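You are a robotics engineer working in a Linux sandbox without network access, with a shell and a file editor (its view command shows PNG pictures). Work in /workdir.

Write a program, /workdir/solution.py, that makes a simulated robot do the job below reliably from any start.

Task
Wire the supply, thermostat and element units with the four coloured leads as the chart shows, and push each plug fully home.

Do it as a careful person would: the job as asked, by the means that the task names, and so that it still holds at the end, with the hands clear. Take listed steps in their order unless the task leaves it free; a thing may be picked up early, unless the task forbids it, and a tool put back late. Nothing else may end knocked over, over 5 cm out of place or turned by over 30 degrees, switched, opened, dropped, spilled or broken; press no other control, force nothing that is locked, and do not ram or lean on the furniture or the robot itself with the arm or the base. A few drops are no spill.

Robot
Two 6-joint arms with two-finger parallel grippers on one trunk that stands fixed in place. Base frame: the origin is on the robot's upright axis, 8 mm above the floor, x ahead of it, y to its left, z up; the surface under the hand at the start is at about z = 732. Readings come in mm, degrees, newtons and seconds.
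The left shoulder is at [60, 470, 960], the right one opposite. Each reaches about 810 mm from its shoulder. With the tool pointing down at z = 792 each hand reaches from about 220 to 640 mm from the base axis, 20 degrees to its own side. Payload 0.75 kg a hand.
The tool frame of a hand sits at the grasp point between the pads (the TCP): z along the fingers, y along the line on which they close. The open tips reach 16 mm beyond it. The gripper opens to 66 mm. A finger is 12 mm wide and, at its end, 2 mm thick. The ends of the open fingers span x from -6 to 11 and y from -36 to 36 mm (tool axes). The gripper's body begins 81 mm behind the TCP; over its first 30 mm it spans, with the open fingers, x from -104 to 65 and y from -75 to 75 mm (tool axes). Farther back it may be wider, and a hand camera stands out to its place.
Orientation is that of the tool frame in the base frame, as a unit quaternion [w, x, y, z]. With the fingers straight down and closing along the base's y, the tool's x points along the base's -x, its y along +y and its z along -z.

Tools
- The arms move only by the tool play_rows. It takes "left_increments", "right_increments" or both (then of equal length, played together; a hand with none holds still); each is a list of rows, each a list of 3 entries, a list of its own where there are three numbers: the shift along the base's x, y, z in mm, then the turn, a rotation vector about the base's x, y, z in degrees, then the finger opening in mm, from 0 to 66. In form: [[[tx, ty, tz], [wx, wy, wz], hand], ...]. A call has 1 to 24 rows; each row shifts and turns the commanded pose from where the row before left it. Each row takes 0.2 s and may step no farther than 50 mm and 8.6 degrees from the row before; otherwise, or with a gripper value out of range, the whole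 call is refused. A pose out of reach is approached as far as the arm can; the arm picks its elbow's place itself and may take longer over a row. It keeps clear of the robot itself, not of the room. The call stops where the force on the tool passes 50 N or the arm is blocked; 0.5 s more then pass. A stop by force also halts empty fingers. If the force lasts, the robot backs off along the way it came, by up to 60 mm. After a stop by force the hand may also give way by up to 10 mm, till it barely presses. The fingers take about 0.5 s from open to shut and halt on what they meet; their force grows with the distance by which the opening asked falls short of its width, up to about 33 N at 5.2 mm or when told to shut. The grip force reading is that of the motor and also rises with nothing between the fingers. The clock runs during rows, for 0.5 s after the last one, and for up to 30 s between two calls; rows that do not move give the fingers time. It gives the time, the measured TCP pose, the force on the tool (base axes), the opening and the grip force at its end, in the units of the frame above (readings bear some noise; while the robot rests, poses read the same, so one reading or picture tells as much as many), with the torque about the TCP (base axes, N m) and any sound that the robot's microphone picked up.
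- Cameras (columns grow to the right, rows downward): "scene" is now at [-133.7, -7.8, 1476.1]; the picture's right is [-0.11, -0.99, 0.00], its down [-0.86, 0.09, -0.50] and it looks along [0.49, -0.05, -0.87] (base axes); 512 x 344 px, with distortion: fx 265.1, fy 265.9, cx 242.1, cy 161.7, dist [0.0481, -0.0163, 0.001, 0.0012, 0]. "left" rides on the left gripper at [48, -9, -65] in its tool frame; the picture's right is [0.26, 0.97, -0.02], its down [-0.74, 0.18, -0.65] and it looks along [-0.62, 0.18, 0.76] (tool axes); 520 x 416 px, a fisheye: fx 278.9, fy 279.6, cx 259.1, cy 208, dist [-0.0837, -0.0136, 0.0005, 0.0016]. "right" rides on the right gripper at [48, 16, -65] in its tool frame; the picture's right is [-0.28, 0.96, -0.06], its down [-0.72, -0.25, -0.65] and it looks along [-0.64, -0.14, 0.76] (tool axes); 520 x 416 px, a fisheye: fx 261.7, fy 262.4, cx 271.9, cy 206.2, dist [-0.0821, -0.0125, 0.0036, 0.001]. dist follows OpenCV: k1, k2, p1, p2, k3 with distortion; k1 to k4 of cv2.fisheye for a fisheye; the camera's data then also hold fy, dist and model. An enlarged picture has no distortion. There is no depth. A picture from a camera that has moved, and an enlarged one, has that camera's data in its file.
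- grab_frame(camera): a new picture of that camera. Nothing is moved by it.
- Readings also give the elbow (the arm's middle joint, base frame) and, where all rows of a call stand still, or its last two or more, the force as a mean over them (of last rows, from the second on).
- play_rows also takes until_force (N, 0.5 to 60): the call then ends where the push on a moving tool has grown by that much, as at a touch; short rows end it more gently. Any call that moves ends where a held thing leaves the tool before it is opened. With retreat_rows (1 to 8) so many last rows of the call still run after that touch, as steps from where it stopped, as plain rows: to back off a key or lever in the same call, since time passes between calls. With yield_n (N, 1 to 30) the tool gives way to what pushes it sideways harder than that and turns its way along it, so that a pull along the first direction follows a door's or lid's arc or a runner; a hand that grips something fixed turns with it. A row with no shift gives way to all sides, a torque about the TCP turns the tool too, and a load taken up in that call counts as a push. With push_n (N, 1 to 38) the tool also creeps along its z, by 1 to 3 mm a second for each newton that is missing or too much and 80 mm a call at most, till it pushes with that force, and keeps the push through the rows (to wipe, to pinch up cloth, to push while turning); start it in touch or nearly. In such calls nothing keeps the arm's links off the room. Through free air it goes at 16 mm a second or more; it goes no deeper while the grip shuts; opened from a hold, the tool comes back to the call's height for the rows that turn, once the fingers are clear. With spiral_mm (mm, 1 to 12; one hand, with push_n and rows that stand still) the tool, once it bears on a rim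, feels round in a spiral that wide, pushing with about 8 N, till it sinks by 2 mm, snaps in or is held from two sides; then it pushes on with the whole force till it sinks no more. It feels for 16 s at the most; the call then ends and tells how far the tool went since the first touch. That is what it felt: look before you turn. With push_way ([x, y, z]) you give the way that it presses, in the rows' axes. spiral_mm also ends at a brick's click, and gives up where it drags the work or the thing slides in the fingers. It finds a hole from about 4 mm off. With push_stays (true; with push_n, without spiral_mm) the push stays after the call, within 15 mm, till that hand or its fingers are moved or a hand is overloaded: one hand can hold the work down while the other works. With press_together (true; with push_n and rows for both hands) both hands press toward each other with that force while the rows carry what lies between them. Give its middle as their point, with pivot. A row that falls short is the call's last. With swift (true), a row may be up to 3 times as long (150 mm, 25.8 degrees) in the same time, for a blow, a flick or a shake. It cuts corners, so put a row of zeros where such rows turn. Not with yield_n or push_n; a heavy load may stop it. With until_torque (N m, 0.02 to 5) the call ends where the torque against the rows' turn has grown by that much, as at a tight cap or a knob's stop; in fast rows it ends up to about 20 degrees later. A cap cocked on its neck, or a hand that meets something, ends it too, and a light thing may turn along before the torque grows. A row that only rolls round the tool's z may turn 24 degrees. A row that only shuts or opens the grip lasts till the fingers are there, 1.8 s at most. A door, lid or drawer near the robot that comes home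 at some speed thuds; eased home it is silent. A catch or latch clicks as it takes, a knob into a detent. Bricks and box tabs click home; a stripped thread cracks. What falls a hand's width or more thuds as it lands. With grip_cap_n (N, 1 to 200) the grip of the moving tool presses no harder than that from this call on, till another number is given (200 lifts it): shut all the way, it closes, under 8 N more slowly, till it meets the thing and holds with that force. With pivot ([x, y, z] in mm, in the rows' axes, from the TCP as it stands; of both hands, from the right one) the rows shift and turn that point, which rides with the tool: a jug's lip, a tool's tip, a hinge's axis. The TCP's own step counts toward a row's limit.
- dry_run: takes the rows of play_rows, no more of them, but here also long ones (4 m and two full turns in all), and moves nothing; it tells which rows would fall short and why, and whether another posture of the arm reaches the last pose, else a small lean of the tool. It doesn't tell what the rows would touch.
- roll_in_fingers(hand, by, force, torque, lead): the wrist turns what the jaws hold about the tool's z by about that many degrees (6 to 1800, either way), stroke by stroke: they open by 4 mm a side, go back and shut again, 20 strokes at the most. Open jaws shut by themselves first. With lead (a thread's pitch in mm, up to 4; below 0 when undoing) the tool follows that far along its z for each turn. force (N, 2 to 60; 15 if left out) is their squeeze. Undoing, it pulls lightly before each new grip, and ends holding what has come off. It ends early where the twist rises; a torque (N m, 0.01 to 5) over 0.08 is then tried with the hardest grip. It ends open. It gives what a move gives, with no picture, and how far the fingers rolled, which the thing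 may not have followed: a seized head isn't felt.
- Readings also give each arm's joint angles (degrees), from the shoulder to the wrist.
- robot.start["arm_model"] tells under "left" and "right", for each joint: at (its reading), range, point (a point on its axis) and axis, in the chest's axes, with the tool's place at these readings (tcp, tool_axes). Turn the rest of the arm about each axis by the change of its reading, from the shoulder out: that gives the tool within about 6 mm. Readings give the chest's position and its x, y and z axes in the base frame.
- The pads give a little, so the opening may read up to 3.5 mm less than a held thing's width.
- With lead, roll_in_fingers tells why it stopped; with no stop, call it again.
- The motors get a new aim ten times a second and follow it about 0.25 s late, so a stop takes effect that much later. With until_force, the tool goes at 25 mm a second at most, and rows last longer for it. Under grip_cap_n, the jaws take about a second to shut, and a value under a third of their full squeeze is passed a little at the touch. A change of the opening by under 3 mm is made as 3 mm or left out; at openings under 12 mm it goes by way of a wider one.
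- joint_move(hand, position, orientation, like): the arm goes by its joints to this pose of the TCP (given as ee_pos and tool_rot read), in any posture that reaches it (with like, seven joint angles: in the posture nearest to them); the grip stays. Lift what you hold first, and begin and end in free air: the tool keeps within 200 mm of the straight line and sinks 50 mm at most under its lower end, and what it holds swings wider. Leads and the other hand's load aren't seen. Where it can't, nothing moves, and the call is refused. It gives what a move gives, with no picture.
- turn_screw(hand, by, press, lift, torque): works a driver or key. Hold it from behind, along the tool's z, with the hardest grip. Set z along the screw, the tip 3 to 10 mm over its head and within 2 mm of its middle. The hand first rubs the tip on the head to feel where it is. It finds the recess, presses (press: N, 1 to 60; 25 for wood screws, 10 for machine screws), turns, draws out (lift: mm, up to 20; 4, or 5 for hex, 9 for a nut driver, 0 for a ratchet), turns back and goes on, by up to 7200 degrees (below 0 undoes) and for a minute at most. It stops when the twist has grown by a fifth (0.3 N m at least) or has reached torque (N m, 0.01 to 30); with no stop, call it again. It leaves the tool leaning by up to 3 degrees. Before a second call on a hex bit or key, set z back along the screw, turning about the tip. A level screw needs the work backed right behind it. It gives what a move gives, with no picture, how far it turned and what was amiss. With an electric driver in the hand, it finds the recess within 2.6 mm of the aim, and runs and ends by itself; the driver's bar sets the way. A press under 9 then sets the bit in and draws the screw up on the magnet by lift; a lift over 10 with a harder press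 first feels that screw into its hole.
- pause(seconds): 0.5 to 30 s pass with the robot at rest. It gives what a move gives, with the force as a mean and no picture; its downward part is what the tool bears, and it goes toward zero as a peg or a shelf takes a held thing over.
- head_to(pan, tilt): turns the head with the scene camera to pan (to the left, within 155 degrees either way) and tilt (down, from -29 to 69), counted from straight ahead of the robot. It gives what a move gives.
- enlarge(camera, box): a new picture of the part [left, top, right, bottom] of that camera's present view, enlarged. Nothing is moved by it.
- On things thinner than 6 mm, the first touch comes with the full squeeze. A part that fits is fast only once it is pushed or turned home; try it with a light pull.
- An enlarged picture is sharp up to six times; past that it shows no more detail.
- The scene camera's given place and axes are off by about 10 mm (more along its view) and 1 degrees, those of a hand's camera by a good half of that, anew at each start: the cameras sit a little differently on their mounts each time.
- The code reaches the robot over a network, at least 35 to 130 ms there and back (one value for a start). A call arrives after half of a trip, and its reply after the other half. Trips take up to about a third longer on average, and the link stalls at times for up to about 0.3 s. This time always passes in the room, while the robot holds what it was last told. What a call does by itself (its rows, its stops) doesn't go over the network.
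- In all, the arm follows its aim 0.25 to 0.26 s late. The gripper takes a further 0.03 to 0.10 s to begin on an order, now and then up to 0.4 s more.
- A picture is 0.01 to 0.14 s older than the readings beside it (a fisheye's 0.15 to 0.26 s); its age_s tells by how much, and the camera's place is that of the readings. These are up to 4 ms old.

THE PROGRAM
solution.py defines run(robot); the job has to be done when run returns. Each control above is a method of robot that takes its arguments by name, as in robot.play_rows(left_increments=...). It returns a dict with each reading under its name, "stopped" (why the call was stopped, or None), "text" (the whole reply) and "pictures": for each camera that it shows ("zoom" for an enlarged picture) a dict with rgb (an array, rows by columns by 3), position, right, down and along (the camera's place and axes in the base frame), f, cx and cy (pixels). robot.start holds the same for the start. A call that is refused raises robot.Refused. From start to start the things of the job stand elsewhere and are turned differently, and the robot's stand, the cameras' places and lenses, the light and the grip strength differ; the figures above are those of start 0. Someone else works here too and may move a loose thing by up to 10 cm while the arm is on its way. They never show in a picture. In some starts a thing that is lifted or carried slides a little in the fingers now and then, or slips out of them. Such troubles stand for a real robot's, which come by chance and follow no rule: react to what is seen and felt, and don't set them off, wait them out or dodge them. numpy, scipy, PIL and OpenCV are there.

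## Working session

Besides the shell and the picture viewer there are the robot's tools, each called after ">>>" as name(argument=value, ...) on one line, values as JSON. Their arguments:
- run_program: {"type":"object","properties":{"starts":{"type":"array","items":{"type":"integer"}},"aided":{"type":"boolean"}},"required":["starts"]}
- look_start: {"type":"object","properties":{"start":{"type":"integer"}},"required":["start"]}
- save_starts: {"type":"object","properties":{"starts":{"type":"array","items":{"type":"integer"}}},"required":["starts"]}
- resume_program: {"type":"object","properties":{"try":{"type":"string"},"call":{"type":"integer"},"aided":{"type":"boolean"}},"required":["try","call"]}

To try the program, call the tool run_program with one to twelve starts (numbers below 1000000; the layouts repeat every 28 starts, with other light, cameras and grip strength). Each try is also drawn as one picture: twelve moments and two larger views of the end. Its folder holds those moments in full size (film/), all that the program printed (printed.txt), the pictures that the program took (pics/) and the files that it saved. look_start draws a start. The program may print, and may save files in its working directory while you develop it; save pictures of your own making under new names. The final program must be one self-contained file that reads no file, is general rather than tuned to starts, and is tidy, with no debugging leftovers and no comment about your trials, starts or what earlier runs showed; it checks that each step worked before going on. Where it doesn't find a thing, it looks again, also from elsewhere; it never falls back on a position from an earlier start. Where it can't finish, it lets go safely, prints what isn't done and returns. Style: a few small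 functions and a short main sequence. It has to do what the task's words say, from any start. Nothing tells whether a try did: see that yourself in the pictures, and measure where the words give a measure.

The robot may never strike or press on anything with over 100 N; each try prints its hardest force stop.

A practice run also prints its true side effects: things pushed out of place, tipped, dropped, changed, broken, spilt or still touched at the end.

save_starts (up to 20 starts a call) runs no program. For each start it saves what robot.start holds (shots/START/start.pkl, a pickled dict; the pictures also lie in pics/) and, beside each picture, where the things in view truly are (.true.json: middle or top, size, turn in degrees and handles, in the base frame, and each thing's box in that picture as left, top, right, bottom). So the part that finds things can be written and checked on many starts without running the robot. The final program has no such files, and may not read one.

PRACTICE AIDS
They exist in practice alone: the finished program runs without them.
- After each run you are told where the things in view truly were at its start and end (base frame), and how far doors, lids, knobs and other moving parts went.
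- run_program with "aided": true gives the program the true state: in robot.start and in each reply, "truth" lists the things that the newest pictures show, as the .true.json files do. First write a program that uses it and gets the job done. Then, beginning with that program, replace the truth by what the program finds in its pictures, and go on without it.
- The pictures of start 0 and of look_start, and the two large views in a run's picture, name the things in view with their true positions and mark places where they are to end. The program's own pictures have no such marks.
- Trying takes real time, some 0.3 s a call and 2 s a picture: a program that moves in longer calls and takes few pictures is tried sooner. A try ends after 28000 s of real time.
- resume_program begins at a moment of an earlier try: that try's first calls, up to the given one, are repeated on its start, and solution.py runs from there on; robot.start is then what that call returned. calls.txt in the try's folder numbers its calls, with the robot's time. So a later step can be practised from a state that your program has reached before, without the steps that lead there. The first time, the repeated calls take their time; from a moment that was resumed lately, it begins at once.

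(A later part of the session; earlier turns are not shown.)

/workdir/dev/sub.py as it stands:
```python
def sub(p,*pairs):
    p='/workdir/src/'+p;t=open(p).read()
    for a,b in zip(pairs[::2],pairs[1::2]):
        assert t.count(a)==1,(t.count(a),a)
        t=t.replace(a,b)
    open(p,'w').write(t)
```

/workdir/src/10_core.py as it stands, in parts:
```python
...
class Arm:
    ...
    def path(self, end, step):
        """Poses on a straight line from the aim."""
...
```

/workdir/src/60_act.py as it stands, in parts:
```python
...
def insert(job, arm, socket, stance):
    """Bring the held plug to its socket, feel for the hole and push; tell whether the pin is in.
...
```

```bash
cd /workdir && cat src/50_plan.py src/60_act.py
```

```text
# ---------------------------------------------------------------- choosing the next move

PAD = (3.0, 0.0, 12.5)       # the point between the fingertips that comes onto a plug's axis
WIDE, NARROW = 40.0, 23.0    # finger openings for looking and for passing over a plug
RAKE = 100.0                 # the length of a stroke that draws a cord off the units

# A loose end of a lead: the socket it is meant for, where it is, and its plug's pose if that shows.
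End = namedtuple("End", "colour socket place plug")

# A hand meets a lead at spot, gap mm from an end, standing at stance in that spot's frame. Its
# purpose is to "plug" that end in, to "lay" it elsewhere or to "rake" its cord off the units.
Move = namedtuple("Move", "cost arm spot stance gap end purpose")


class Job:
    """What is known about the work and how far it has got."""

    def __init__(self, head, arms):
        self.head, self.arms, self.rig = head, arms, calibrate(head, arms)
        self.wiring = read_chart(head, self.rig)
        self.palette = survey([head, head], self.rig).palette
        self.filled, self.home, self.tried = set(), set(), []


def hand_points(opening):
    """Points on the outside of the gripper, in its tool frame."""
    fingers = [(x, side * (opening / 2 + min(2 + 0.4 * back, 25)), 17 - back)
               for back in (0, 10, 22, 36, 50, 66, 85) for side in (-1, 1)
               for x in (max(-2 - 0.42 * back, -31), min(8 + 0.25 * back, 25))]
    parts = (lattice((-36, 15), np.linspace(-75, 75, 7), -72), lattice(66, (-30, 30), -70),
             lattice((-122, -80), (-35, 0, 35), (-98, -140)))
    return np.vstack([fingers] + [part.reshape(-1, 3) for part in parts])


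def fits(job, arm, tool, opening, own=None, margin=2.5):
    """Whether an arm reaches a pose with its hand clear of everything but its own socket's plug."""
    def clear(points, low, high):
        return norm(points - np.clip(points, low, high), axis=1).min() > margin

    units, knob = ((0, -238, -50), (110, 238, 54)), ((20, -30, 0), (110, 30, 92))
    chart, shelf = ((100, -300, 0), (400, 300, 400)), ((-90, 350, -50), (400, 900, 400))
    plugs = [((-42, job.rig.places[i] - 8, -8), (0, job.rig.places[i] + 8, 8))
             for i in job.filled - {own}]
    points = apply(tool, hand_points(opening))
    return (arm.reaches(tool) and clear(points, (-300, -700, 778), (198, 700, 842))
            and all(clear(apply(inv(job.rig.frame), points), *box)
                    for box in [units, knob, chart, shelf] + plugs))


def stances():
    """The ways for a hand to stand on a plug, with their costs, the best first."""
    for lean in (0, -8, 8, -15, 15):
        for tilt in (27, 21, 34, 18):
            stance = shift(z=0.5 + abs(lean) / 6) @ hand_pose(0, tilt, lean) @ inv(shift(*PAD))
            yield 2 * abs(lean) + abs(tilt - 27), stance


def squared(stance):
    """A stance after the plug has turned flat against the shut fingers."""
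    plug = inv(stance)
    return inv(shift(plug[0, 3], 0, plug[2, 3]) @ turn(1, heading((plug[0, 0], -plug[2, 0]))))


def hover(spot, stance):
    return spot @ shift(-15, 0, 48) @ stance


def can_take(job, arm, spot, stance):
    return fits(job, arm, spot @ stance, NARROW) and fits(job, arm, hover(spot, stance), WIDE)


def seated(job, socket):
    return job.rig.socket(socket) @ shift(-BODY[0] * job.rig.scale)


def seat(job, arm, socket, stance, margin=2.5):
    """The pose of a plug in its socket, rolled as little as lets the arm reach it, or None."""
    for lean, spare in ((0, 60), (8, 50), (15, 20), (21, 12), (27, 4), (0, 10)):
        plug = seated(job, socket) @ turn(0, -lean * arm.side)
        if (fits(job, arm, plug @ stance, 20, socket, margin)
                and arm.reaches(plug @ shift(spare) @ stance)):
            return plug
    return None


def direct_moves(job, plug, end):
    """For each arm that can do it, the best way to take a plug straight to its socket."""
    for arm in job.arms:
        for cost, stance in stances():
            held = squared(stance)
            goal = seat(job, arm, end.socket, held) if can_take(job, arm, plug, stance) else None
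            swing = np.inf if goal is None else abs(arm.swing(plug @ stance, goal @ held))
            if swing < 220:
                cost += 60 * abs(goal[2, 1]) + 2 * max(swing - 180, 0)
                yield Move(cost, arm, plug, stance, 0, end, "plug")
                break


def shifting_moves(job, spot, gap, end):
    """For each arm that can do it, the best way to take hold of a lead to lay it elsewhere."""
    skews = (0, -30, 30) if gap else (0,)
    for arm in job.arms:
        for skew, (cost, stance), yaw in itertools.product(skews, stances(), (0, 180)):
            stance = turn(2, yaw + skew) @ stance
            if can_take(job, arm, spot, stance):
                cost += yaw / 6 + abs(skew) - 0.05 * arm.side * job.rig.places[end.socket]
                yield Move(cost + 160 + gap / 2, arm, spot, stance, gap, end, "lay")
                break


def raking_moves(job, end):
    """The ways to get behind a cord that runs along the units: from the gaps between them."""
    stance = hand_pose(0, 36) @ inv(shift(*PAD))
    for arm, socket in itertools.product(job.arms, np.flatnonzero(np.diff(UNIT_PLACES))):
        spot = job.rig.frame @ shift(9, job.rig.places[socket:socket + 2].mean(), 7 - SOCKET_HEIGHT)
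        if fits(job, arm, spot @ shift(-RAKE) @ stance, 0) and arm.reaches(spot @ stance):
            cost = 330 + norm(spot[:3, 3] - end.place) / 2 + norm(spot[:3, 3] - arm.shoulder) / 50
            yield Move(cost, arm, spot, stance, 0, end, "rake")


def anchors(job, colour):
    """The sockets in which a lead already sits."""
    return [job.rig.points[i] for i in job.filled if job.wiring[i] == colour]


def loose_ends(job, plan, colour):
    """The ends of a lead that are in no socket yet."""
    empty = [i for i, name in enumerate(job.wiring) if name == colour and i not in job.filled]
    ends = [(plug[:3, 3], plug) for plug in (plan.plugs(colour) if empty else ())
            if all(norm(plug[:3, 3] - anchor) > 55 for anchor in anchors(job, colour))][:len(empty)]
    shown = plan.grid[cv2.medianBlur(plan.masks[colour], 5) > 0]
    while len(shown) and len(ends) < len(empty):
        known = anchors(job, colour) + [place for place, _ in ends] + [shown[len(shown) // 2]]
        points, along = plan.trace(colour, known[0])
        ends.append((points[along.argmax()], None))
    ends.sort(key=lambda end: -end[0][1])
    return [End(colour, socket, *end) for socket, end in zip(empty, ends)]


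def cord_spots(job, plan, end):
    """Free pieces of cord that lie on the table, each with the length of lead from an end."""
    points, along = plan.trace(end.colour, end.place)
    free = plan.at(plan.room(end.colour), points) > 11
    for anchor in anchors(job, end.colour):
        free &= along < along[norm(points - anchor, axis=1).argmin()] - 100
    for gap in range(38, 330, 12):
        for point in points[free & (abs(along - gap) < 3)][:1]:
            spot, toward = plan.cord(end.colour, point), points[abs(along - gap + 20).argmin()]
            if spot is not None:
                yield spot @ turn(2, 0 if spot[:3, 0] @ (toward - point) > 0 else 180), gap


def clearance(plan, end, xs, ys, thickness=1):
    """How near other leads come to these points of a plug."""
    return plan.at(plan.room(end.colour, thickness), apply(end.plug, lattice(xs, ys, 0))).min()


def end_moves(job, plan, end):
    """The moves that bring an end of a lead into its socket, or nearer to that."""
    tugs = (move for spot, gap in cord_spots(job, plan, end)
            for move in shifting_moves(job, spot, gap, end))
    yield from itertools.islice(tugs, 8)
    if end.plug is not None and clearance(plan, end, (-5, 0, 5), (-11, 11), 7) > 2:
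        crowding = (8 * max(6 - clearance(plan, end, (-5, 0, 5), (-11, 11)), 0)
                    + 10 * max(4 - clearance(plan, end, range(-20, 32, 2), 0), 0)
                    + 260 * (clearance(plan, end, range(-11, 12, 2), (-4, 0, 4), 2) < 1.5))
        for move in (*direct_moves(job, end.plug, end), *shifting_moves(job, end.plug, 0, end)):
            yield move._replace(cost=move.cost + crowding)


def staleness(job, move):
    """The cost of doing again what has not brought an end home so far."""
    return sum(110 * (norm((move.spot - earlier.spot)[:, 3]) < 15)
               + 25 * ("plug" not in (move.purpose, earlier.purpose))
               for earlier in job.tried if earlier.end.socket == move.end.socket)


def lead_moves(job, plan, colour):
    """The moves for a lead. First come a lead that is begun and an end that is cornered against
    the units. Then leads near the units go before others come to hang over them, and of two ends
    that one which leaves less slack behind it."""
    ends = loose_ends(job, plan, colour)
    for end, other in zip(ends, ends[::-1]):
        moves, depth = list(end_moves(job, plan, end)), job.rig.before(end.place)
        cornered = depth < 60 and all(move.purpose != "plug" for move in moves)
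        waiting = np.interp(min(depth, job.rig.before(other.place)), (0, 190, 320), (300, 600, 630))
        slack = norm(end.place - other.place) - norm(job.rig.points[end.socket] - other.place)
        extra = 0 if end is other or cornered else waiting + 0.7 * max(slack + 30, 0)
        for move in moves + list(raking_moves(job, end) if cornered else ()):
            yield move._replace(cost=move.cost + extra + staleness(job, move))


def next_move(job, plan):
    moves = [move for colour in job.palette for move in lead_moves(job, plan, colour)]
    return min(moves, key=lambda move: move.cost, default=None)


def layings(job, move):
    """Places at which to lay what a move holds, each with a cost and the plug's pose after it."""
    for x, y in itertools.product(range(-220, -70, 20), range(-260, 261, 20)):
        place = job.rig.frame @ shift(x, y, 7 - SOCKET_HEIGHT)
        if move.gap < 70 and move.end.plug is not None:
            for yaw in range(-150, 181, 30):
                plug = place @ turn(2, yaw)
                way = norm(plug[:3, 3] - move.end.place)
                yield abs(way - 70) / 12 + abs(yaw) / 20, plug @ shift(-move.gap), plug
        else:
            back = move.end.place - place[:3, 3]
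            spot = shift(*place[:3, 3]) @ turn(2, heading(back))
            plug = spot @ shift(min(move.gap, norm(back)))
            x, y, _ = apply(inv(job.rig.socket(move.end.socket)), plug[:3, 3])
            yield abs(norm(back) - move.gap - 110) / 5 + abs(x + 150) / 3 + abs(y) / 12, spot, plug


def resting_place(job, plan, move):
    """Where to lay down what a move has taken, so that its plug comes to lie free and in reach."""
    room, places, second_best = plan.room(move.end.colour), [], []
    for cost, spot, plug in layings(job, move):
        cost += norm(difference(spot, move.spot)[3:]) / 15
        cost -= min(plan.at(room, apply(plug, lattice((-30, -15, 0, 15, 30), 0, 0))).min(), 30)
        for anchor in anchors(job, move.end.colour):
            span = max(norm(job.rig.points[move.end.socket] - anchor) + 30, 240) - move.gap
            span = max(norm(move.spot[:3, 3] - anchor), span)
            cost += 3 * max(norm(spot[:3, 3] - anchor) - span, 0)
        places.append((cost, spot, plug))
    for _, spot, plug in sorted(places, key=lambda place: place[0]):
        if (can_take(job, move.arm, spot, move.stance)
                and abs(move.arm.swing(move.spot @ move.stance, spot @ move.stance)) < 185):
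            second_best.append(spot)
            if move.gap >= 70 or move.end.plug is None or all(
                    any(direct_moves(job, shift(y=y) @ plug @ turn(2, yaw), move.end))
                    for y, yaw in itertools.product((-15, 15), (-25, 25))):
                return spot
    return (second_best + [move.spot])[0]


# ---------------------------------------------------------------- handling the leads

TRAVEL_HEIGHT, CARRY_HEIGHT = 175.0, 92.0   # of the tool above the table
PUSH_LIMIT, GIVE_LIMIT = 34.0, 76.0         # of a push, and of how far the arm yields under it
SEARCH = [(0, 0)] * 2 + [(radius * np.sin(angle), radius * np.cos(angle))
                         for radius, count in ((1.6, 6), (3.2, 8), (4.8, 12))
                         for angle in np.linspace(0, 2 * np.pi, count, endpoint=False)]


def at_height(job, tool, height):
    return shift(z=job.rig.table + height - tool[2, 3]) @ tool


def aloft(job, arm, tool, height):
    """A pose brought to a height, or as near to that as the arm reaches."""
    while height > 80 and not arm.reaches(at_height(job, tool, height)):
        height -= 15
    return at_height(job, tool, height)


def see_plug(job, picture, colour, guess, spread):
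    """The exact pose of a plug that a picture shows near a guess, or None."""
    shade = tint(picture, tuned(job.palette, colour, picture, guess)[colour])
    plug, match = fit_plug(picture, shade, guess, np.array(spread, float), job.rig.scale)
    return plug if match > 0.28 else None


def see_cord(job, picture, colour, guess):
    """The exact pose of a piece of cord that a picture shows near a guess, or None. As it may be
    in the air, it is sought along the scene camera's line of sight."""
    sight_line, found = (job.head.eye() - guess)[:3, 3], []
    for height in range(-4, 60, 12):
        spot = shift(*sight_line * height / sight_line[2]) @ guess
        grid = apply(spot, lattice(np.arange(-40, 41), np.arange(-40, 41), 0))
        plan = Plan(grid, flatten(picture, grid), tuned(job.palette, colour, picture, spot))
        cord = plan.cord(colour, spot[:3, 3])
        if cord is not None:
            cord = cord @ turn(2, 180 * (cord[:, 0] @ guess[:, 0] < 0))
            found.append((norm((cord - spot)[:3, 3]) + height / 5, cord))
    return min(found, key=lambda pair: pair[0])[1] if found else None


def locate(job, move):
    """Where to grip the plug or cord, as the hand's camera now sees it from just above."""
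    around = lattice((-42, 42), (-32, 32), (0, 25 if move.gap else 0))
    picture = look(move.arm, apply(move.spot, around))
    spot = (see_cord(job, picture, move.end.colour, move.spot) if move.gap else
            see_plug(job, picture, move.end.colour, move.spot, (4, 4, 0.8, 8, 5, 10)))
    limits = (40, 40, 40) if move.gap else (14, 14, 30)
    if spot is None or np.any(abs(difference(spot, move.spot))[[0, 1, 5]] > limits):
        raise Setback(f"the {move.end.colour} lead no longer lies where it was seen")
    height = max(job.rig.table + 5, spot[2, 3] - 15) if move.gap else job.rig.table + 7
    level = shift(*spot[:2, 3], height) @ turn(2, heading(spot[:, 0]))
    dip = np.degrees(np.arcsin(-spot[2, 0]))
    nose_down = level @ shift(-0.3 * dip, 0, 0.25 * dip) @ turn(1, dip)
    return nose_down if dip > 7 and fits(job, move.arm, nose_down @ move.stance, NARROW) else level


def close_on(job, arm, tool, opening):
    """Lower the open fingers to a pose and shut them; give the width of what they hold."""
    arm.move(shift(z=19) @ tool, opening)
    arm.glide(tool, np.array([0, 0, -1.0]), 12.5)
    return arm.grip(0) / job.rig.scale


def take(job, move):
    """Grip a cord or a plug. Where the grip on a plug is too wide, it is taken anew: higher up, in
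    case a cord was caught with it, and then aslant, in case it lies on an edge."""
    arm, above = move.arm, hover(move.spot, move.stance)
    arm.move(aloft(job, arm, above, TRAVEL_HEIGHT), WIDE, step=45)
    arm.move(above)
    spot = locate(job, move)
    opening = 15 + 12 * abs(move.stance[0, 1]) if move.gap else NARROW
    width = close_on(job, arm, spot @ move.stance, opening)
    for widest, lean in ((13.6, 0), (14.9, 18), (14.9, -18)):
        tool = spot @ shift(z=3.5) @ turn(0, lean) @ move.stance
        if not move.gap and width > widest and fits(job, arm, tool, NARROW, margin=0):
            arm.grip(NARROW)
            width = close_on(job, arm, tool, NARROW)
    if not (width < 4.5 if move.gap else 11.3 < width < 14.9):
        arm.grip(NARROW)
        raise Setback("the fingers did not close on what they should")


def draw_out(job, plan, move):
    """Draw a gripped plug back from under any cord that lies across it."""
    if not move.gap and clearance(plan, move.end, range(0, 34, 2), 0) < 3:
        tool = shift(*move.spot[:3, :3] @ (-36, 0, 4)) @ move.arm.tool()
        if fits(job, move.arm, tool, NARROW):
            move.arm.move(tool, step=10)


def hangs(job, plan, end, anchor):
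    """Whether a lead runs straight from its plugged end over the table's front edge."""
    ahead, aside, _ = (anchor - end.place) @ job.rig.frame[:3, :3]
    return (end.plug is None and ahead > 200 and abs(aside) < 120
            and plan.trace(end.colour, anchor)[1].max() < 1.35 * ahead)


def haul(job, move, anchor):
    """Swing a gripped cord up over its plugged end and down to the side. That draws a plug which
    hangs over the table's edge up onto it, and does not push it back."""
    arm, radius = move.arm, min(norm(move.spot[:3, 3] - anchor) - 58, 215)
    side = np.sign(job.rig.points[move.end.socket][1] - anchor[1])
    yaw = heading(-arm.tool()[:, 0])
    arm.move(at_height(job, arm.tool(), CARRY_HEIGHT), step=20)
    for angle in (0, 30, 60, 85):
        place = anchor + (job.rig.frame @ turn(0, -side * angle))[:3, :3] @ (-75, 0, radius)
        outward = heading(place - arm.shoulder)
        tool = shift(*place) @ turn(2, outward) @ turn(1, -30) @ hand_pose(yaw - outward, 0)
        if arm.reaches(tool):
            arm.move(tool, step=15)


def rake(job, move):
    """Set the shut fingers down behind a cord and draw it into the open."""
    arm, tool = move.arm, move.spot @ move.stance
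    arm.move(aloft(job, arm, tool, TRAVEL_HEIGHT), 0, step=45)
    close_on(job, arm, tool, 0)
    arm.glide(job.rig.shift(-RAKE) @ tool, -job.rig.way, RAKE)
    arm.move(job.rig.shift(18, 0, 12) @ arm.tool(), step=10)


def carry(job, arm, goal):
    """Lift what the hand holds over the other cords, and bring it down at a goal. It is turned
    only where the hand is clear of the units and the slack is far from the table's edge."""
    width, tool = arm.value("width"), at_height(job, arm.tool(), CARRY_HEIGHT)
    x, y, _ = apply(inv(job.rig.frame), tool[:3, 3])
    inward = job.rig.frame[:3, :3] @ (np.clip(x, -115, -75) - x, min(240 - y, 0), 0)
    stages = [tool] + [stage for stage in (shift(*part * inward) @ tool for part in (1, 0.7, 0.4))
                       if arm.reaches(stage) and inward.any()][:1]
    for stage in stages + [at_height(job, goal, CARRY_HEIGHT), goal]:
        arm.move(stage, step=20)
        if arm.value("width") < 0.5 * width - 0.5:
            raise Setback("the lead slipped from the fingers")


def held_stance(job, arm, colour, stance):
    """How the hand stands on the plug that it holds, as its camera sees it, or None."""
    guess = arm.tool() @ inv(stance)
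    picture = look(arm, apply(guess, lattice((-34, 28), (-14, 14), (-11, 11))))
    plug = see_plug(job, picture, colour, guess, (2.5, 0.6, 1.8, 1.5, 8, 0.8))
    return None if plug is None else squared(inv(plug) @ arm.tool())


def rocking(job, socket, step):
    """A slight tilt about a socket, another way at each step, which keeps a pin from binding."""
    angle, middle = np.radians(100 * step), job.rig.socket(socket)
    return middle @ turn(1, -0.7 - 1.4 * np.cos(angle)) @ turn(2, 1.4 * np.sin(angle)) @ inv(middle)


def push_home(job, arm, socket, goal):
    """Push along a socket, harder and rocking while it resists; give whether the plug snapped in,
    and where its pin's tip is: how deep, and how far aside."""
    def place():
        return (arm.tool() - goal)[:3] @ tip @ job.rig.frame[:3, :3] + (pin, 0, 0)

    way, pin = job.rig.way, PIN * job.rig.scale
    tip = np.r_[np.add(PAD, 30 * way @ goal[:3, :3]), 1]
    give = norm((arm.aim_for(goal, way, 1) - arm.aim_for(goal, way))[:3, 3])
    aside, stalls, snapped = place()[1:], 0, False
    for _ in range(40):
        depth = place()[0]
        if 3.5 < depth < 9:
            aside = place()[1:]
        if stalls > (19 if depth > 4 else 2) or depth > pin + 5:
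            break
        rock = stalls > 2 and not snapped
        stage = job.rig.shift(depth - pin + (1 if rock else 2.5), *aside) @ goal
        push = min(2.5 * stalls, GIVE_LIMIT / give, 10 if snapped else PUSH_LIMIT)
        try:
            arm.advance(rocking(job, socket, stalls) @ stage if rock else stage, way, push)
        except Setback:
            stalls = np.inf
        if snapped and place()[0] < depth + 0.7:
            break
        snapped = snapped or "snap" in str(arm.reply.get("heard"))
        stalls += place()[0] < depth + 1.5
    return snapped, place()


def insert(job, arm, socket, stance):
    """Bring the held plug to its socket, feel for the hole and push; tell whether the pin is in.
    The arm keeps in mind by how much it missed the face and the hole."""
    rig = job.rig
    carry(job, arm, seat(job, arm, socket, stance) @ shift(-45) @ stance)
    for offset in SEARCH:
        stance = held_stance(job, arm, job.wiring[socket], stance)
        plug = None if stance is None else seat(job, arm, socket, stance, margin=0)
        if plug is None:
            return False
        goal = rig.shift(*arm.miss) @ plug @ stance
        touch = rig.shift(-PIN * rig.scale, *offset) @ goal
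        arm.move(rig.shift(-20) @ touch)
        arm.glide(touch, rig.way, 15)
        snapped, tip = push_home(job, arm, socket, goal)
        if snapped:
            job.home.add(socket)
            arm.miss = arm.miss * (0.5, 1, 1) + tip * (0, 0.7, 0.7)
        if snapped or tip[0] > 6:
            job.filled.add(socket)
        arm.relax()
        if socket in job.filled:
            return True
        arm.miss[0] = max(arm.miss[0] + min(tip[0], 0), -3)
        arm.move(rig.shift(-22) @ arm.tool(), step=12)
    return False


def make(job, plan, move):
    """Plug a lead's end in, or bring it to where that can be done next."""
    job.tried.append(move)
    if move.purpose == "rake":
        return rake(job, move)
    take(job, move)
    for anchor in anchors(job, move.end.colour):
        if hangs(job, plan, move.end, anchor):
            return haul(job, move, anchor)
    draw_out(job, plan, move)
    if move.purpose == "lay" or not insert(job, move.arm, move.end.socket, squared(move.stance)):
        carry(job, move.arm, shift(z=3) @ resting_place(job, plan, move) @ move.stance)


def press_again(job, socket, gap):
    """Take a plug that is in its socket, by the look of it gap mm short of home, and push it on."""
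    home = seated(job, socket)
    arms = sorted(job.arms, key=lambda arm: norm(home[:3, 3] - arm.shoulder))
    for arm, lean, tilt in itertools.product(arms, (14, 0, 25), (34, 27, 20)):
        tool = home @ shift(-gap) @ hand_pose(0, tilt, -lean * arm.side) @ inv(shift(*PAD))
        if fits(job, arm, tool, NARROW, socket):
            arm.move(aloft(job, arm, tool, TRAVEL_HEIGHT), NARROW, step=45)
            if close_on(job, arm, tool, NARROW + 4) < 11.3:
                break
            if push_home(job, arm, socket, job.rig.shift(gap) @ arm.tool())[0] or gap < 0.3:
                job.home.add(socket)
            arm.relax()
            return
    raise Setback(f"the plug in {SOCKET_NAMES[socket]} could not be gripped")


def withdraw(job, arm):
    """Let go, first lowering what hangs in the air, and clear the view. A hand that a cord holds
    back returns to where it last shut, since the cord was slack there."""
    tool = arm.tool()
    height, depth = tool[2, 3] - job.rig.table, job.rig.before(tool[:3, 3])
    if height > TRAVEL_HEIGHT + 20:
        return
    if arm.opening < 1 < arm.value("width") and depth > 45 and height > 32:
        arm.move(at_height(job, tool, 26))
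    arm.grip(min(arm.value("width") + 18, 30))
    try:
        arm.move(shift(*-38 * (height < 70) * tool[:3, 2]) @ arm.tool(), step=10)
        arm.move(aloft(job, arm, arm.tool(), TRAVEL_HEIGHT), 66, step=25)
        park(arm)
    except Setback:
        if arm.opening > WIDE:
            arm.move(at_height(job, arm.origin, 75), step=20)
        raise


# ---------------------------------------------------------------- the whole job

ROUNDS = 45


def check_sockets(job):
    """Look at the filled sockets; give those whose plugs are not home, each with its gap."""
    proud, around = {}, lattice((-60, 0), (-15, 15), (-10, 20))
    for unit in set(UNIT_PLACES[sorted(job.filled)]):
        sockets = np.flatnonzero(UNIT_PLACES == unit)
        picture = look(job.head, [apply(job.rig.socket(i), around) for i in sockets])
        for socket in job.filled.intersection(sockets):
            home = seated(job, socket)
            plug = see_plug(job, picture, job.wiring[socket], home, (5, 0.4, 0.2, 15, 1, 1))
            gap = np.inf if plug is None else (home - plug)[:3, 3] @ job.rig.way
            if gap > 1.5:
                job.home.discard(socket)
            if plug is None:
                job.filled.discard(socket)
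            elif socket not in job.home:
                proud[socket] = gap
    return proud


def survey_by_hands(job):
    """A plan of the table from the hands' cameras, which see it from other sides."""
    for arm in job.arms:
        arm.move(job.rig.frame @ shift(-215, 185 * arm.side, 330) @ hand_pose(0, 4), 66, step=45)
    plan = survey(job.arms[::-1], job.rig, job.palette)
    for arm in job.arms:
        park(arm)
    return plan


def work(job):
    """Do the next thing that is needed; tell whether there was any."""
    for arm in job.arms:
        withdraw(job, arm)
    proud = check_sockets(job)
    if proud:
        press_again(job, *proud.popitem())
        return True
    if len(job.home) == len(job.wiring):
        return False
    plan = survey([job.head] * 2, job.rig, job.palette)
    move = next_move(job, plan)
    if move is None:
        plan = survey_by_hands(job)
        move = next_move(job, plan)
    if move is not None:
        make(job, plan, move)
    return move is not None


def size_up(robot, troubles):
    """Find the units, the chart and the leads, if need be from more than one side."""
    arms = [Arm(robot, "left"), Arm(robot, "right")]
    for pan, tilt in ((0, 50), (5, 45), (-5, 55)):
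        try:
            for arm in arms:
                park(arm)
            return Job(Head(robot, pan, tilt), arms)
        except troubles as trouble:
            print(f"Looking again: {trouble}.")
    raise Setback("the work could not be made out")


def wire(job, troubles):
    """Work until nothing is left to do, and leave the hands clear."""
    for _ in range(ROUNDS):
        try:
            if not work(job):
                return
        except troubles as trouble:
            print(f"Trying again: {trouble}.")
    for arm in job.arms:
        withdraw(job, arm)
    check_sockets(job)


def run(robot):
    troubles, home = (Setback, robot.Refused), set()
    try:
        job = size_up(robot, troubles)
        home = job.home
        wire(job, troubles)
    except troubles as trouble:
        print(f"Stopped: {trouble}.")
    missing = [name for socket, name in enumerate(SOCKET_NAMES) if socket not in home]
    print(f"Not plugged home: {', '.join(missing)}." if missing else "All eight plugs are home.")
```

```bash
cd /workdir && cat src/20_rig.py src/30_plug.py src/40_table.py; cat dev/build.py; cat dev/sub.py
```

```text
# ---------------------------------------------------------------- the units and their sockets

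UNIT_PLACES = np.array([1, 1, 1, 0, 0, -1, -1, -1])
SOCKET_PLACES = np.array([45, 0, -45, 25, -25, 45, 0, -45])   # from the middle of the unit
SOCKET_NAMES = ("supply L", "supply N", "supply E", "thermostat IN", "thermostat OUT",
                "element L", "element N", "element E")
DISC_RADIUS, SOCKET_HEIGHT = 9.0, 44.0

Sighting = namedtuple("Sighting", "picture sockets pixels")


class Rig:
    """The row of units. Its frame lies mid-way along the sockets, x pointing into them."""
    spread = np.array([30, 30, 30, 5, 10, 0.05])

    def __init__(self, values):
        self.values, (self.yaw, self.spacing, self.scale) = np.array(values), values[3:]
        self.frame = shift(*values[:3]) @ turn(2, self.yaw)
        self.places = UNIT_PLACES * self.spacing + SOCKET_PLACES * self.scale
        self.points = apply(self.frame, lattice(0, self.places, 0))
        self.table, self.way = values[2] - SOCKET_HEIGHT, self.frame[:3, 0]

    def socket(self, index):
        return self.frame @ shift(y=self.places[index])

    def before(self, point):
        """How far a point lies in front of the units' faces."""
        return (self.points[0] - point) @ self.way

    def shift(self, x=0.0, y=0.0, z=0.0):
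        """A shift along the rig's axes."""
        return pose(self.frame[:3, :3] @ (x, y, z))


def find_discs(picture, frame, half_width, half_height):
    """The points of an upright plane at which the picture shows a socket's dark disc."""
    grid = apply(frame, lattice(0, np.arange(-half_width, half_width, 0.7),
                                np.arange(-half_height, half_height, 0.7)))
    flat = np.log(picture.sample(picture.grey(), grid) + 8)
    radius = norm(np.mgrid[-17:18, -17:18], axis=0) * 0.7
    model = (radius > DISC_RADIUS) + 0.35 * (abs(radius - 2.7) < 0.7)
    model = cv2.GaussianBlur((model - model.mean()).astype(np.float32), (0, 0), 1.2)
    match = cv2.matchTemplate(flat, model, cv2.TM_CCOEFF_NORMED)
    contrast = cv2.matchTemplate(flat, model - model.mean(), cv2.TM_CCORR) / (model ** 2).sum()
    peaks = (match == cv2.dilate(match, np.ones((25, 25)))) & (match > 0.76) & (contrast > 0.25)
    return grid[17:-17, 17:-17][peaks][np.argsort(-match[peaks])]


def disc_centre(picture, frame):
    """The exact middle of the disc that shows near a frame's origin, or None."""
    angles = np.linspace(0, 2 * np.pi, 90, endpoint=False)
    spokes = np.c_[0 * angles, np.cos(angles), np.sin(angles)]
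    terms = np.c_[spokes + (1, 0, 0), np.cos(2 * angles), np.sin(2 * angles)]
    radii = np.linspace(0.65, 1.35, 100) * DISC_RADIUS
    for _ in range(2):
        shades = picture.sample(picture.grey(), apply(frame, spokes[:, None] * radii[:, None]))
        rim = radii[np.gradient(cv2.GaussianBlur(shades, (25, 3), 0), axis=1).argmax(1)]
        fit = least_squares(lambda v: terms @ v - rim, [np.median(rim), 0, 0, 0, 0],
                            lambda v: terms.copy(), loss="cauchy", f_scale=0.15)
        frame = frame @ shift(0, *fit.x[1:3])
    return frame[:3, 3] if np.mean(abs(fit.fun) < 0.25) > 0.7 else None


def sight(picture, rig, sockets, slack):
    """Measure a group of sockets that shows within slack of its expected place, or None."""
    expected = rig.points[sockets]
    middle = pose(expected.mean(0), rig.frame[:3, :3])
    found = find_discs(picture, middle, np.ptp(rig.places[sockets]) / 2 + slack + 15, slack + 15)
    for offset in sorted(found - expected[0], key=norm):
        gaps = norm(found - (expected + offset)[:, None], axis=2)
        if gaps.min(1).max() < 3 + 0.2 * slack:
            centres = [disc_centre(picture, pose(p, middle[:3, :3])) for p in found[gaps.argmin(1)]]
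            if all(centre is not None for centre in centres):
                return Sighting(picture, sockets, picture.project(centres))
    return None


def adjust(rig, cameras, sightings):
    """Fit the rig's place and the errors of the cameras and arms to all sightings."""
    parts = np.cumsum([6] + [len(camera.errors) for camera in cameras])[:-1]
    spread = np.concatenate([Rig.spread] + [camera.spread for camera in cameras])
    prior = np.r_[rig.values, np.zeros(len(spread) - 6)]

    def misfit(values):
        place, *errors = np.split(values, parts)
        points, result = Rig(place).points, [(values - prior) / spread]
        for picture, sockets, pixels in sightings:
            eye = picture.camera.corrected(picture.read, picture.joints,
                                           errors[cameras.index(picture.camera)])
            noise = picture.focus * (0.0005 + 0.1 / norm(points[sockets[0]] - eye[:3, 3]))
            result.append((picture.project(points[sockets], eye) - pixels).ravel() / noise)
        return np.concatenate(result)

    start = np.concatenate([rig.values] + [camera.errors for camera in cameras])
    fit = least_squares(misfit, start, x_scale=spread, max_nfev=6)
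    place, *errors = np.split(fit.x, parts)
    for camera, values in zip(cameras, errors):
        camera.errors = values
    return Rig(place), np.sqrt(np.mean(fit.fun[len(spread):] ** 2))


def find_rig(head):
    """A first estimate of the rig from the row of eight discs in the scene camera's view."""
    for x, half_width in ((510, 360), (450, 330), (580, 330), (510, 460)):
        plane = shift(x, 0, 780)
        picture = look(head, apply(plane, lattice(0, (-half_width, half_width), (-80, 80))))
        found = find_discs(picture, plane, half_width + 20, 160)[:8]
        if len(found) < 8:
            continue
        found = found[np.argsort(-found[:, 1])]
        pixels, usual = picture.project(found), np.r_[found.mean(0)[:2], 785, 0, 165, 0.97]
        fit = least_squares(lambda v: np.r_[(picture.project(Rig(v).points) - pixels).ravel(),
                                            (v - usual) / (200, 200, 15, 20, 3, 0.05)], usual)
        if abs(fit.fun[:16]).max() < 2.5:
            return Rig(fit.x)
    raise Setback("the eight sockets are not in view")


# Unit looked at (1 the arm's own, 0 the middle one), yaw, tilt, lean, distance, and the angle
# by which the unit lies ahead of the fingers' direction; for the left arm.
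VIEWS = ((1, 0, 35, 0, 300, 10), (1, -45, 30, 0, 280, 10), (0, -50, 35, 0, 400, 15),
         (0, -20, 40, 0, 260, 10), (0, 10, 15, -10, 330, 45), (1, 38, 30, 0, 270, 12),
         (1, 10, 45, 25, 320, 10), (1, -20, 5, 10, 230, 38), (1, 15, 25, -22, 270, 24),
         (1, 25, 10, -20, 220, 38), (1, 0, 20, 0, 170, 40), (0, 0, 15, -20, 180, 40))


def sight_units(camera, rig, units, slack):
    """Sightings of those of the units that lie in the camera's view."""
    size, result = np.array(camera.lens["rgb"].shape[1::-1]), []
    for unit in units:
        sockets = np.flatnonzero(UNIT_PLACES == unit)
        if norm(frame_pixels(camera, rig.points[sockets]) / size - 0.5, axis=1).max() < 0.45:
            margin = lattice(0, (-1, 1), (-1, 1)).reshape(-1, 1, 3) * (slack + 15)
            result.append(sight(look(camera, rig.points[sockets] + margin), rig, sockets, slack))
    return [sighting for sighting in result if sighting]


def viewpoints(arm, rig):
    """The poses from which an arm looks at the sockets, drawn in where they are beyond reach."""
    for unit, yaw, tilt, lean, distance, ahead in VIEWS:
        tool = hand_pose(rig.yaw + yaw * arm.side, tilt, lean * arm.side)
        target = shift(*arm.mount[:3, 3]) @ turn(1, -ahead) @ shift(z=distance)
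        middle = apply(rig.frame, (0, unit * arm.side * rig.spacing, 0))
        yield arm.drawn_in(shift(*(middle - (tool @ target)[:3, 3])) @ tool, REACH - 25)


def calibrate(head, arms):
    """Look at the sockets from many sides to learn their places and the robot's own errors."""
    rig = find_rig(head)
    sightings = sight_units(head, rig, (1, 0, -1), 15)
    for arm in arms:
        views = 0
        for tool in viewpoints(arm, rig):
            arm.move(tool, 66, step=40)
            seen = sight_units(arm, rig, (arm.side, 0), (50, 25, 25, 12)[min(views, 3)])
            if seen:
                views, sightings = views + 1, sightings + seen
                rig, scatter = adjust(rig, [head] + arms, sightings)
        park(arm)
        if views < 6 or scatter > 4:
            raise Setback(f"the {arm.name} camera did not see the sockets well enough")
    return rig




# ---------------------------------------------------------------- colours

USUAL_COLOURS = dict(red=1.1 + 0.05j, brown=0.6 + 0.3j, green=-0.25 + 0.7j, blue=-0.8 - 0.6j)


def chroma(rgb):
    """Colours as complex numbers, the angle being the hue; the picture's usual grey is zero."""
    light = np.log(cv2.GaussianBlur(rgb.astype(np.float32), (0, 0), 0.7) + 8)
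    colours = light @ np.exp(2j * np.pi * np.arange(3) / 3).astype(np.complex64)
    greys = np.append(colours[(light.mean(2) > 3.7) & (abs(colours) < 0.3)], 0)
    return colours - np.median(greys.real) - 1j * np.median(greys.imag)


def hue_gap(colours, other):
    return abs(np.angle(colours * np.conj(other), deg=True))


def colour_masks(colours, palette):
    """For each lead's colour, the pixels that show it."""
    soft = gaussian_filter(colours * abs(colours), 1.0)
    gaps = {name: hue_gap(soft, colour) for name, colour in palette.items()}
    least = np.minimum(np.min(list(gaps.values()), axis=0), 32)
    return {name: np.uint8((gap <= least) & (abs(colours) > 0.1 + 0.27 * abs(palette[name])))
            for name, gap in gaps.items()}


def learn_palette(colours):
    """The colours that the four leads have in this light."""
    colours, palette = colours[abs(colours) > 0.36], dict(USUAL_COLOURS)
    warm = np.angle(colours[hue_gap(colours, palette["brown"]) < 50])
    if len(warm) < 300:
        raise Setback("the leads are not in view")
    palette["red"], palette["brown"] = np.exp(1j * np.percentile(warm, (15, 90)))
    for _ in range(4):
        nearest = np.argmin([hue_gap(colours, colour) for colour in palette.values()], axis=0)
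        for index, name in enumerate(palette):
            own = np.append(colours[nearest == index], USUAL_COLOURS[name])
            palette[name] = own[abs(own) >= np.median(abs(own))].mean()
    return palette


def tuned(palette, name, picture, spot):
    """The palette with one colour as a picture shows it around a spot."""
    near = flatten(picture, apply(spot, lattice(np.arange(-10, 11), np.arange(-10, 11), 0)))
    own = near[abs(near / palette[name] - 1.1) < 0.5]
    return {**palette, name: own.mean()} if len(own) > 60 else palette


def tint(picture, colour):
    """How strongly each pixel of a picture shows a colour."""
    colours = chroma(picture.rgb)
    likeness = np.clip((38 - hue_gap(colours, colour)) / 18, 0, 1)
    return np.float32(np.minimum(abs(colours / colour), 1.2) * likeness)


def flatten(picture, points):
    """A picture's colours at a two-dimensional array of points."""
    colours = chroma(picture.rgb)
    return picture.sample(np.float32(np.dstack([colours.real, colours.imag])), points) @ (1, 1j)


def read_chart(head, rig):
    """The colour of each socket's lead, from the row of eight dots on the chart."""
    names = list(USUAL_COLOURS) * 2
    for half_width, vivid in itertools.product((290, 400), (0.3, 0.2, 0.4)):
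        sheet = apply(rig.frame, lattice(240, (-half_width, half_width), (60, 220)))
        picture = look(head, sheet)
        colours = chroma(picture.rgb)
        pixel = apply(inv(picture.pose), sheet)[..., 2].mean() / picture.focus
        inside = cv2.distanceTransform(np.uint8(abs(colours) > vivid), cv2.DIST_L2, 5) * pixel
        stats, centres = cv2.connectedComponentsWithStats(np.uint8(inside > 5.3))[2:]
        dots = centres[stats[:, 2:4].max(1) * pixel < 14]
        dots = dots[np.argsort(dots[:, 0])]
        for first, last in itertools.combinations(dots, 2):
            across = (last - first)[::-1] * (-1, 1) / norm(last - first)
            row = dots[abs((dots - first) @ across) * pixel < 4].round().astype(int)
            if len(row) == 8 and 280 < np.ptp(row[:, 0]) * pixel < 480:
                gaps = np.array([hue_gap(colours[row[:, 1], row[:, 0]], USUAL_COLOURS[name])
                                 for name in names]).T
                chosen = linear_sum_assignment(gaps ** 2)
                if gaps[chosen].max() < 35:
                    return [names[index] for index in chosen[1]]
    raise Setback("the chart could not be read")


# ---------------------------------------------------------------- a plug's exact pose

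# A plug's frame lies in the middle of its body, x along the pin. These are its usual sizes, and
# points on its two parts: the rounded body and the tapering sleeve behind it.
BODY, BEVEL, PIN = np.array([14.7, 6.86, 6.86]), 2.75, 16.0
BALL = np.array([p / norm(p) for p in itertools.product(range(-2, 3), repeat=3) if any(p)])
RING = np.array([turn(0, angle)[:3, 1] for angle in range(0, 360, 15)])
PARTS = ((lattice(*np.outer(BODY - BEVEL, (-1, 1)))[..., None, :] + BEVEL * BALL).reshape(-1, 3),
         np.vstack([4.45 * RING - (14.7, 0, 0), 2.8 * RING - (23.5, 0, 0)]))


def outline(picture, plug, scale):
    """Evenly spaced points, in a plug's frame, of its outline, and the picture's ways outward."""
    pixels = [np.float32(picture.project(apply(plug, part * scale))) for part in PARTS]
    hulls, result = [cv2.convexHull(part, returnPoints=False)[:, 0] for part in pixels], []
    for own, other in ((0, 1), (1, 0)):
        loop = np.c_[PARTS[own] * scale, pixels[own]][np.append(hulls[own], hulls[own][0])]
        length = np.r_[0, norm(np.diff(loop[:, 3:], axis=0), axis=1).cumsum()]
        stops = np.arange(0, length[-1], 0.7 * picture.zoom(plug))
        loop = np.transpose([np.interp(stops, length, column) for column in loop.T])
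        out = (np.roll(loop, -1, 0) - np.roll(loop, 1, 0))[:, :2:-1] * (1, -1)
        shown = [cv2.pointPolygonTest(pixels[other][hulls[other]], pixel, False) < 0
                 for pixel in loop[:, 3:]]
        result.append(np.c_[loop[:, :3], out / norm(out, axis=1, keepdims=True)][shown])
    return np.hsplit(np.vstack(result), [3])


def fit_plug(picture, shade, guess, spread, scale):
    """The plug's pose near a guess whose outline suits the edges of a tint, and how well it does.

    Poses are drawn again and again from around the best ones, on ever sharper edges.
    """
    random, mean, scatter = np.random.default_rng(0), np.zeros(6), 2 * np.eye(6)
    for reach in np.geomspace(2 + spread[1] / 4, 0.3, 12) * picture.zoom(guess):
        points, out = outline(picture, guess @ nudge(mean * spread), scale)
        draws = random.multivariate_normal(mean, scatter, 400)
        pixels = picture.project([apply(guess @ nudge(draw * spread), points) for draw in draws])
        soft = cv2.GaussianBlur(shade, (0, 0), reach / 2)
        inner, outer = (cv2.remap(soft, np.float32(pixels + side * out), None, cv2.INTER_LINEAR,
                                  borderMode=cv2.BORDER_REPLICATE) for side in (-reach, reach))
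        match = ((inner - outer) / (0.4 + abs(inner - outer))).mean(1)
        best = np.argsort(0.006 * (draws ** 2).sum(1) - match)[:40]
        mean, scatter = draws[best].mean(0), 0.8 * np.cov(draws[best].T) + 0.25 * scatter
    return guess @ nudge(mean * spread), match[best].mean()


# ---------------------------------------------------------------- the leads on the table

def table_colours(picture, rig, grid):
    """A picture's colours at points above the table; grey off it and where the units hide it."""
    points, eye = apply(inv(rig.frame), grid), apply(inv(rig.frame), picture.pose[:3, 3])
    shown = (abs(points[..., 1]) < 335) & (points[..., 0] > -292)
    for height in (-7, 20, 50, 90):
        sight_line = points + (eye - points) * height / (eye[2] - points[..., 2:])
        shown &= (sight_line[..., 0] < -2) | (abs(sight_line[..., 1]) > 242)
    return flatten(picture, grid) * shown


class Plan:
    """The leads as seen from above, on a millimetre grid at the height of a lying plug's axis."""

    def __init__(self, grid, colours, palette):
        self.grid, self.palette, self.masks = grid, palette, colour_masks(colours, palette)
        self.yaw = heading(grid[1, 0] - grid[0, 0])
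        self.frame = shift(*grid[0, 0]) @ turn(2, self.yaw)

    def at(self, image, points):
        cells = apply(inv(self.frame), points)[..., :2].round().astype(int)
        return image[tuple(np.moveaxis(np.clip(cells, 0, np.array(image.shape[:2]) - 1), -1, 0))]

    def others(self, colour):
        return np.uint8(sum(mask for name, mask in self.masks.items() if name != colour) > 0)

    def room(self, colour, thickness=1):
        """For each cell, the distance to the nearest part of another lead that is thicker."""
        free = cv2.medianBlur(1 - self.others(colour), 2 * thickness + 1)
        return cv2.distanceTransform(free, cv2.DIST_L2, 5)

    def plugs(self, colour):
        """Rough poses of the plugs of a colour, the plainest first."""
        dense, result = cv2.GaussianBlur(np.float32(self.masks[colour]), (0, 0), 5), []
        peaks = (dense == cv2.dilate(dense, np.ones((25, 25)))) & (dense > 0.52)
        found = [self.plug_near(colour, point) for point in self.grid[peaks]]
        for match, plug in sorted(found, key=lambda pair: -pair[0]):
            if match > 0.93 and all(norm((plug - other)[:3, 3]) > 12 for other in result):
                result.append(plug)
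        return result

    def plug_near(self, colour, point):
        """How well a plug fits near a point, and its pose; other cords may lie over it."""
        own = self.masks[colour]
        maybe = own + 0.5 * self.others(colour)
        zones = ((maybe, 1.0, lattice(np.arange(-15, 16, 2), np.arange(-9, 10, 2), 0)),
                 (maybe, 0.4, lattice(np.arange(-33, -16, 2), (-1.5, 0, 1.5), 0)),
                 (own, -0.3, lattice(np.arange(19, 28, 2), np.arange(-6, 7, 2), 0)),
                 (own, -0.3, lattice(np.arange(-30, -18, 2), (-8, -6, 6, 8), 0)),
                 (own, -0.5, lattice(np.arange(-14, 15, 4), (-14, -12, 12, 14), 0)))
        offsets, found = lattice(range(-8, 9, 2), range(-4, 5), 0).reshape(-1, 1, 1, 3), []
        for yaw in range(0, 360, 5):
            frame = shift(*point) @ turn(2, yaw)
            match = sum(weight * self.at(image, apply(frame, offsets + zone)).mean((1, 2))
                        for image, weight, zone in zones)
            found.append((match.max(), frame @ pose(offsets[match.argmax()].ravel())))
        return max(found, key=lambda pair: pair[0])

    def trace(self, colour, start):
        """Points all over a lead, and how far each lies from a start by way of the lead."""
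        shown = cv2.medianBlur(self.masks[colour], 5)[::3, ::3] > 0
        points = np.vstack([start, self.grid[::3, ::3][shown][:2500]])
        gaps = norm(points - points[:, None], axis=2) + 0.01
        links = np.where(gaps < 10, gaps, minimum_spanning_tree(gaps).toarray())
        return points, dijkstra(links, directed=False, indices=0)

    def cord(self, colour, near):
        """The pose of the bare, straight piece of cord next to a point, x along it, or None."""
        points = self.grid[self.masks[colour] > 0]
        gaps = norm(points - near, axis=1)
        if not np.any(gaps < 12):
            return None
        points, middle = points[gaps < 30], points[gaps.argmin()]
        middle = points[norm(points - middle, axis=1) < 7].mean(0)
        piece = points[norm(points - middle, axis=1) < 13]
        if len(piece) < 60:
            return None
        spreads, axes = np.linalg.eigh(np.cov(piece[:, :2].T))
        return shift(*middle) @ turn(2, heading(axes[:, 1])) if spreads[0] < 5.5 else None


def survey(cameras, rig, palette=None):
    """A plan of the table, its right half seen by one camera and its left half by the other."""
    grid = apply(rig.frame, lattice(np.arange(-300, 110), np.arange(-336, 336), 7 - SOCKET_HEIGHT))
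    colours = np.hstack([table_colours(look(camera, half[half[..., 0] > 205]), rig, half)
                         for camera, half in zip(cameras, np.hsplit(grid, 2))])
    return Plan(grid, colours, palette or learn_palette(colours))
import sys,glob,os
a=[x for x in sys.argv[1:] if x!='--final']
t=''.join(open(f).read() for f in sorted(glob.glob('/workdir/src/*.py')))
t+=''.join('\n\n'+open(f).read() for f in a)
if '--final' not in sys.argv:
    t+=open('/workdir/dev/wrap.py').read()
    if os.path.exists('/workdir/dev/hooks.py'): t+=open('/workdir/dev/hooks.py').read()
open('/workdir/solution.py','w').write(t.rstrip()+'\n');compile(t,'solution.py','exec');print(len(t.splitlines()),'lines')
def sub(p,*pairs):
    p='/workdir/src/'+p;t=open(p).read()
    for a,b in zip(pairs[::2],pairs[1::2]):
        assert t.count(a)==1,(t.count(a),a)
        t=t.replace(a,b)
    open(p,'w').write(t)
```

```bash
cd /workdir && python3 - <<'E'
import sys; sys.path.insert(0,'dev')
from sub import sub
sub('50_plan.py','+ 25 * ("plug" not in','+ 40 * ("plug" not in')
E
awk 'length>100' src/*.py; python3 dev/build.py; cp -r src /tmp/src_v5
```

```text
1376 lines
```

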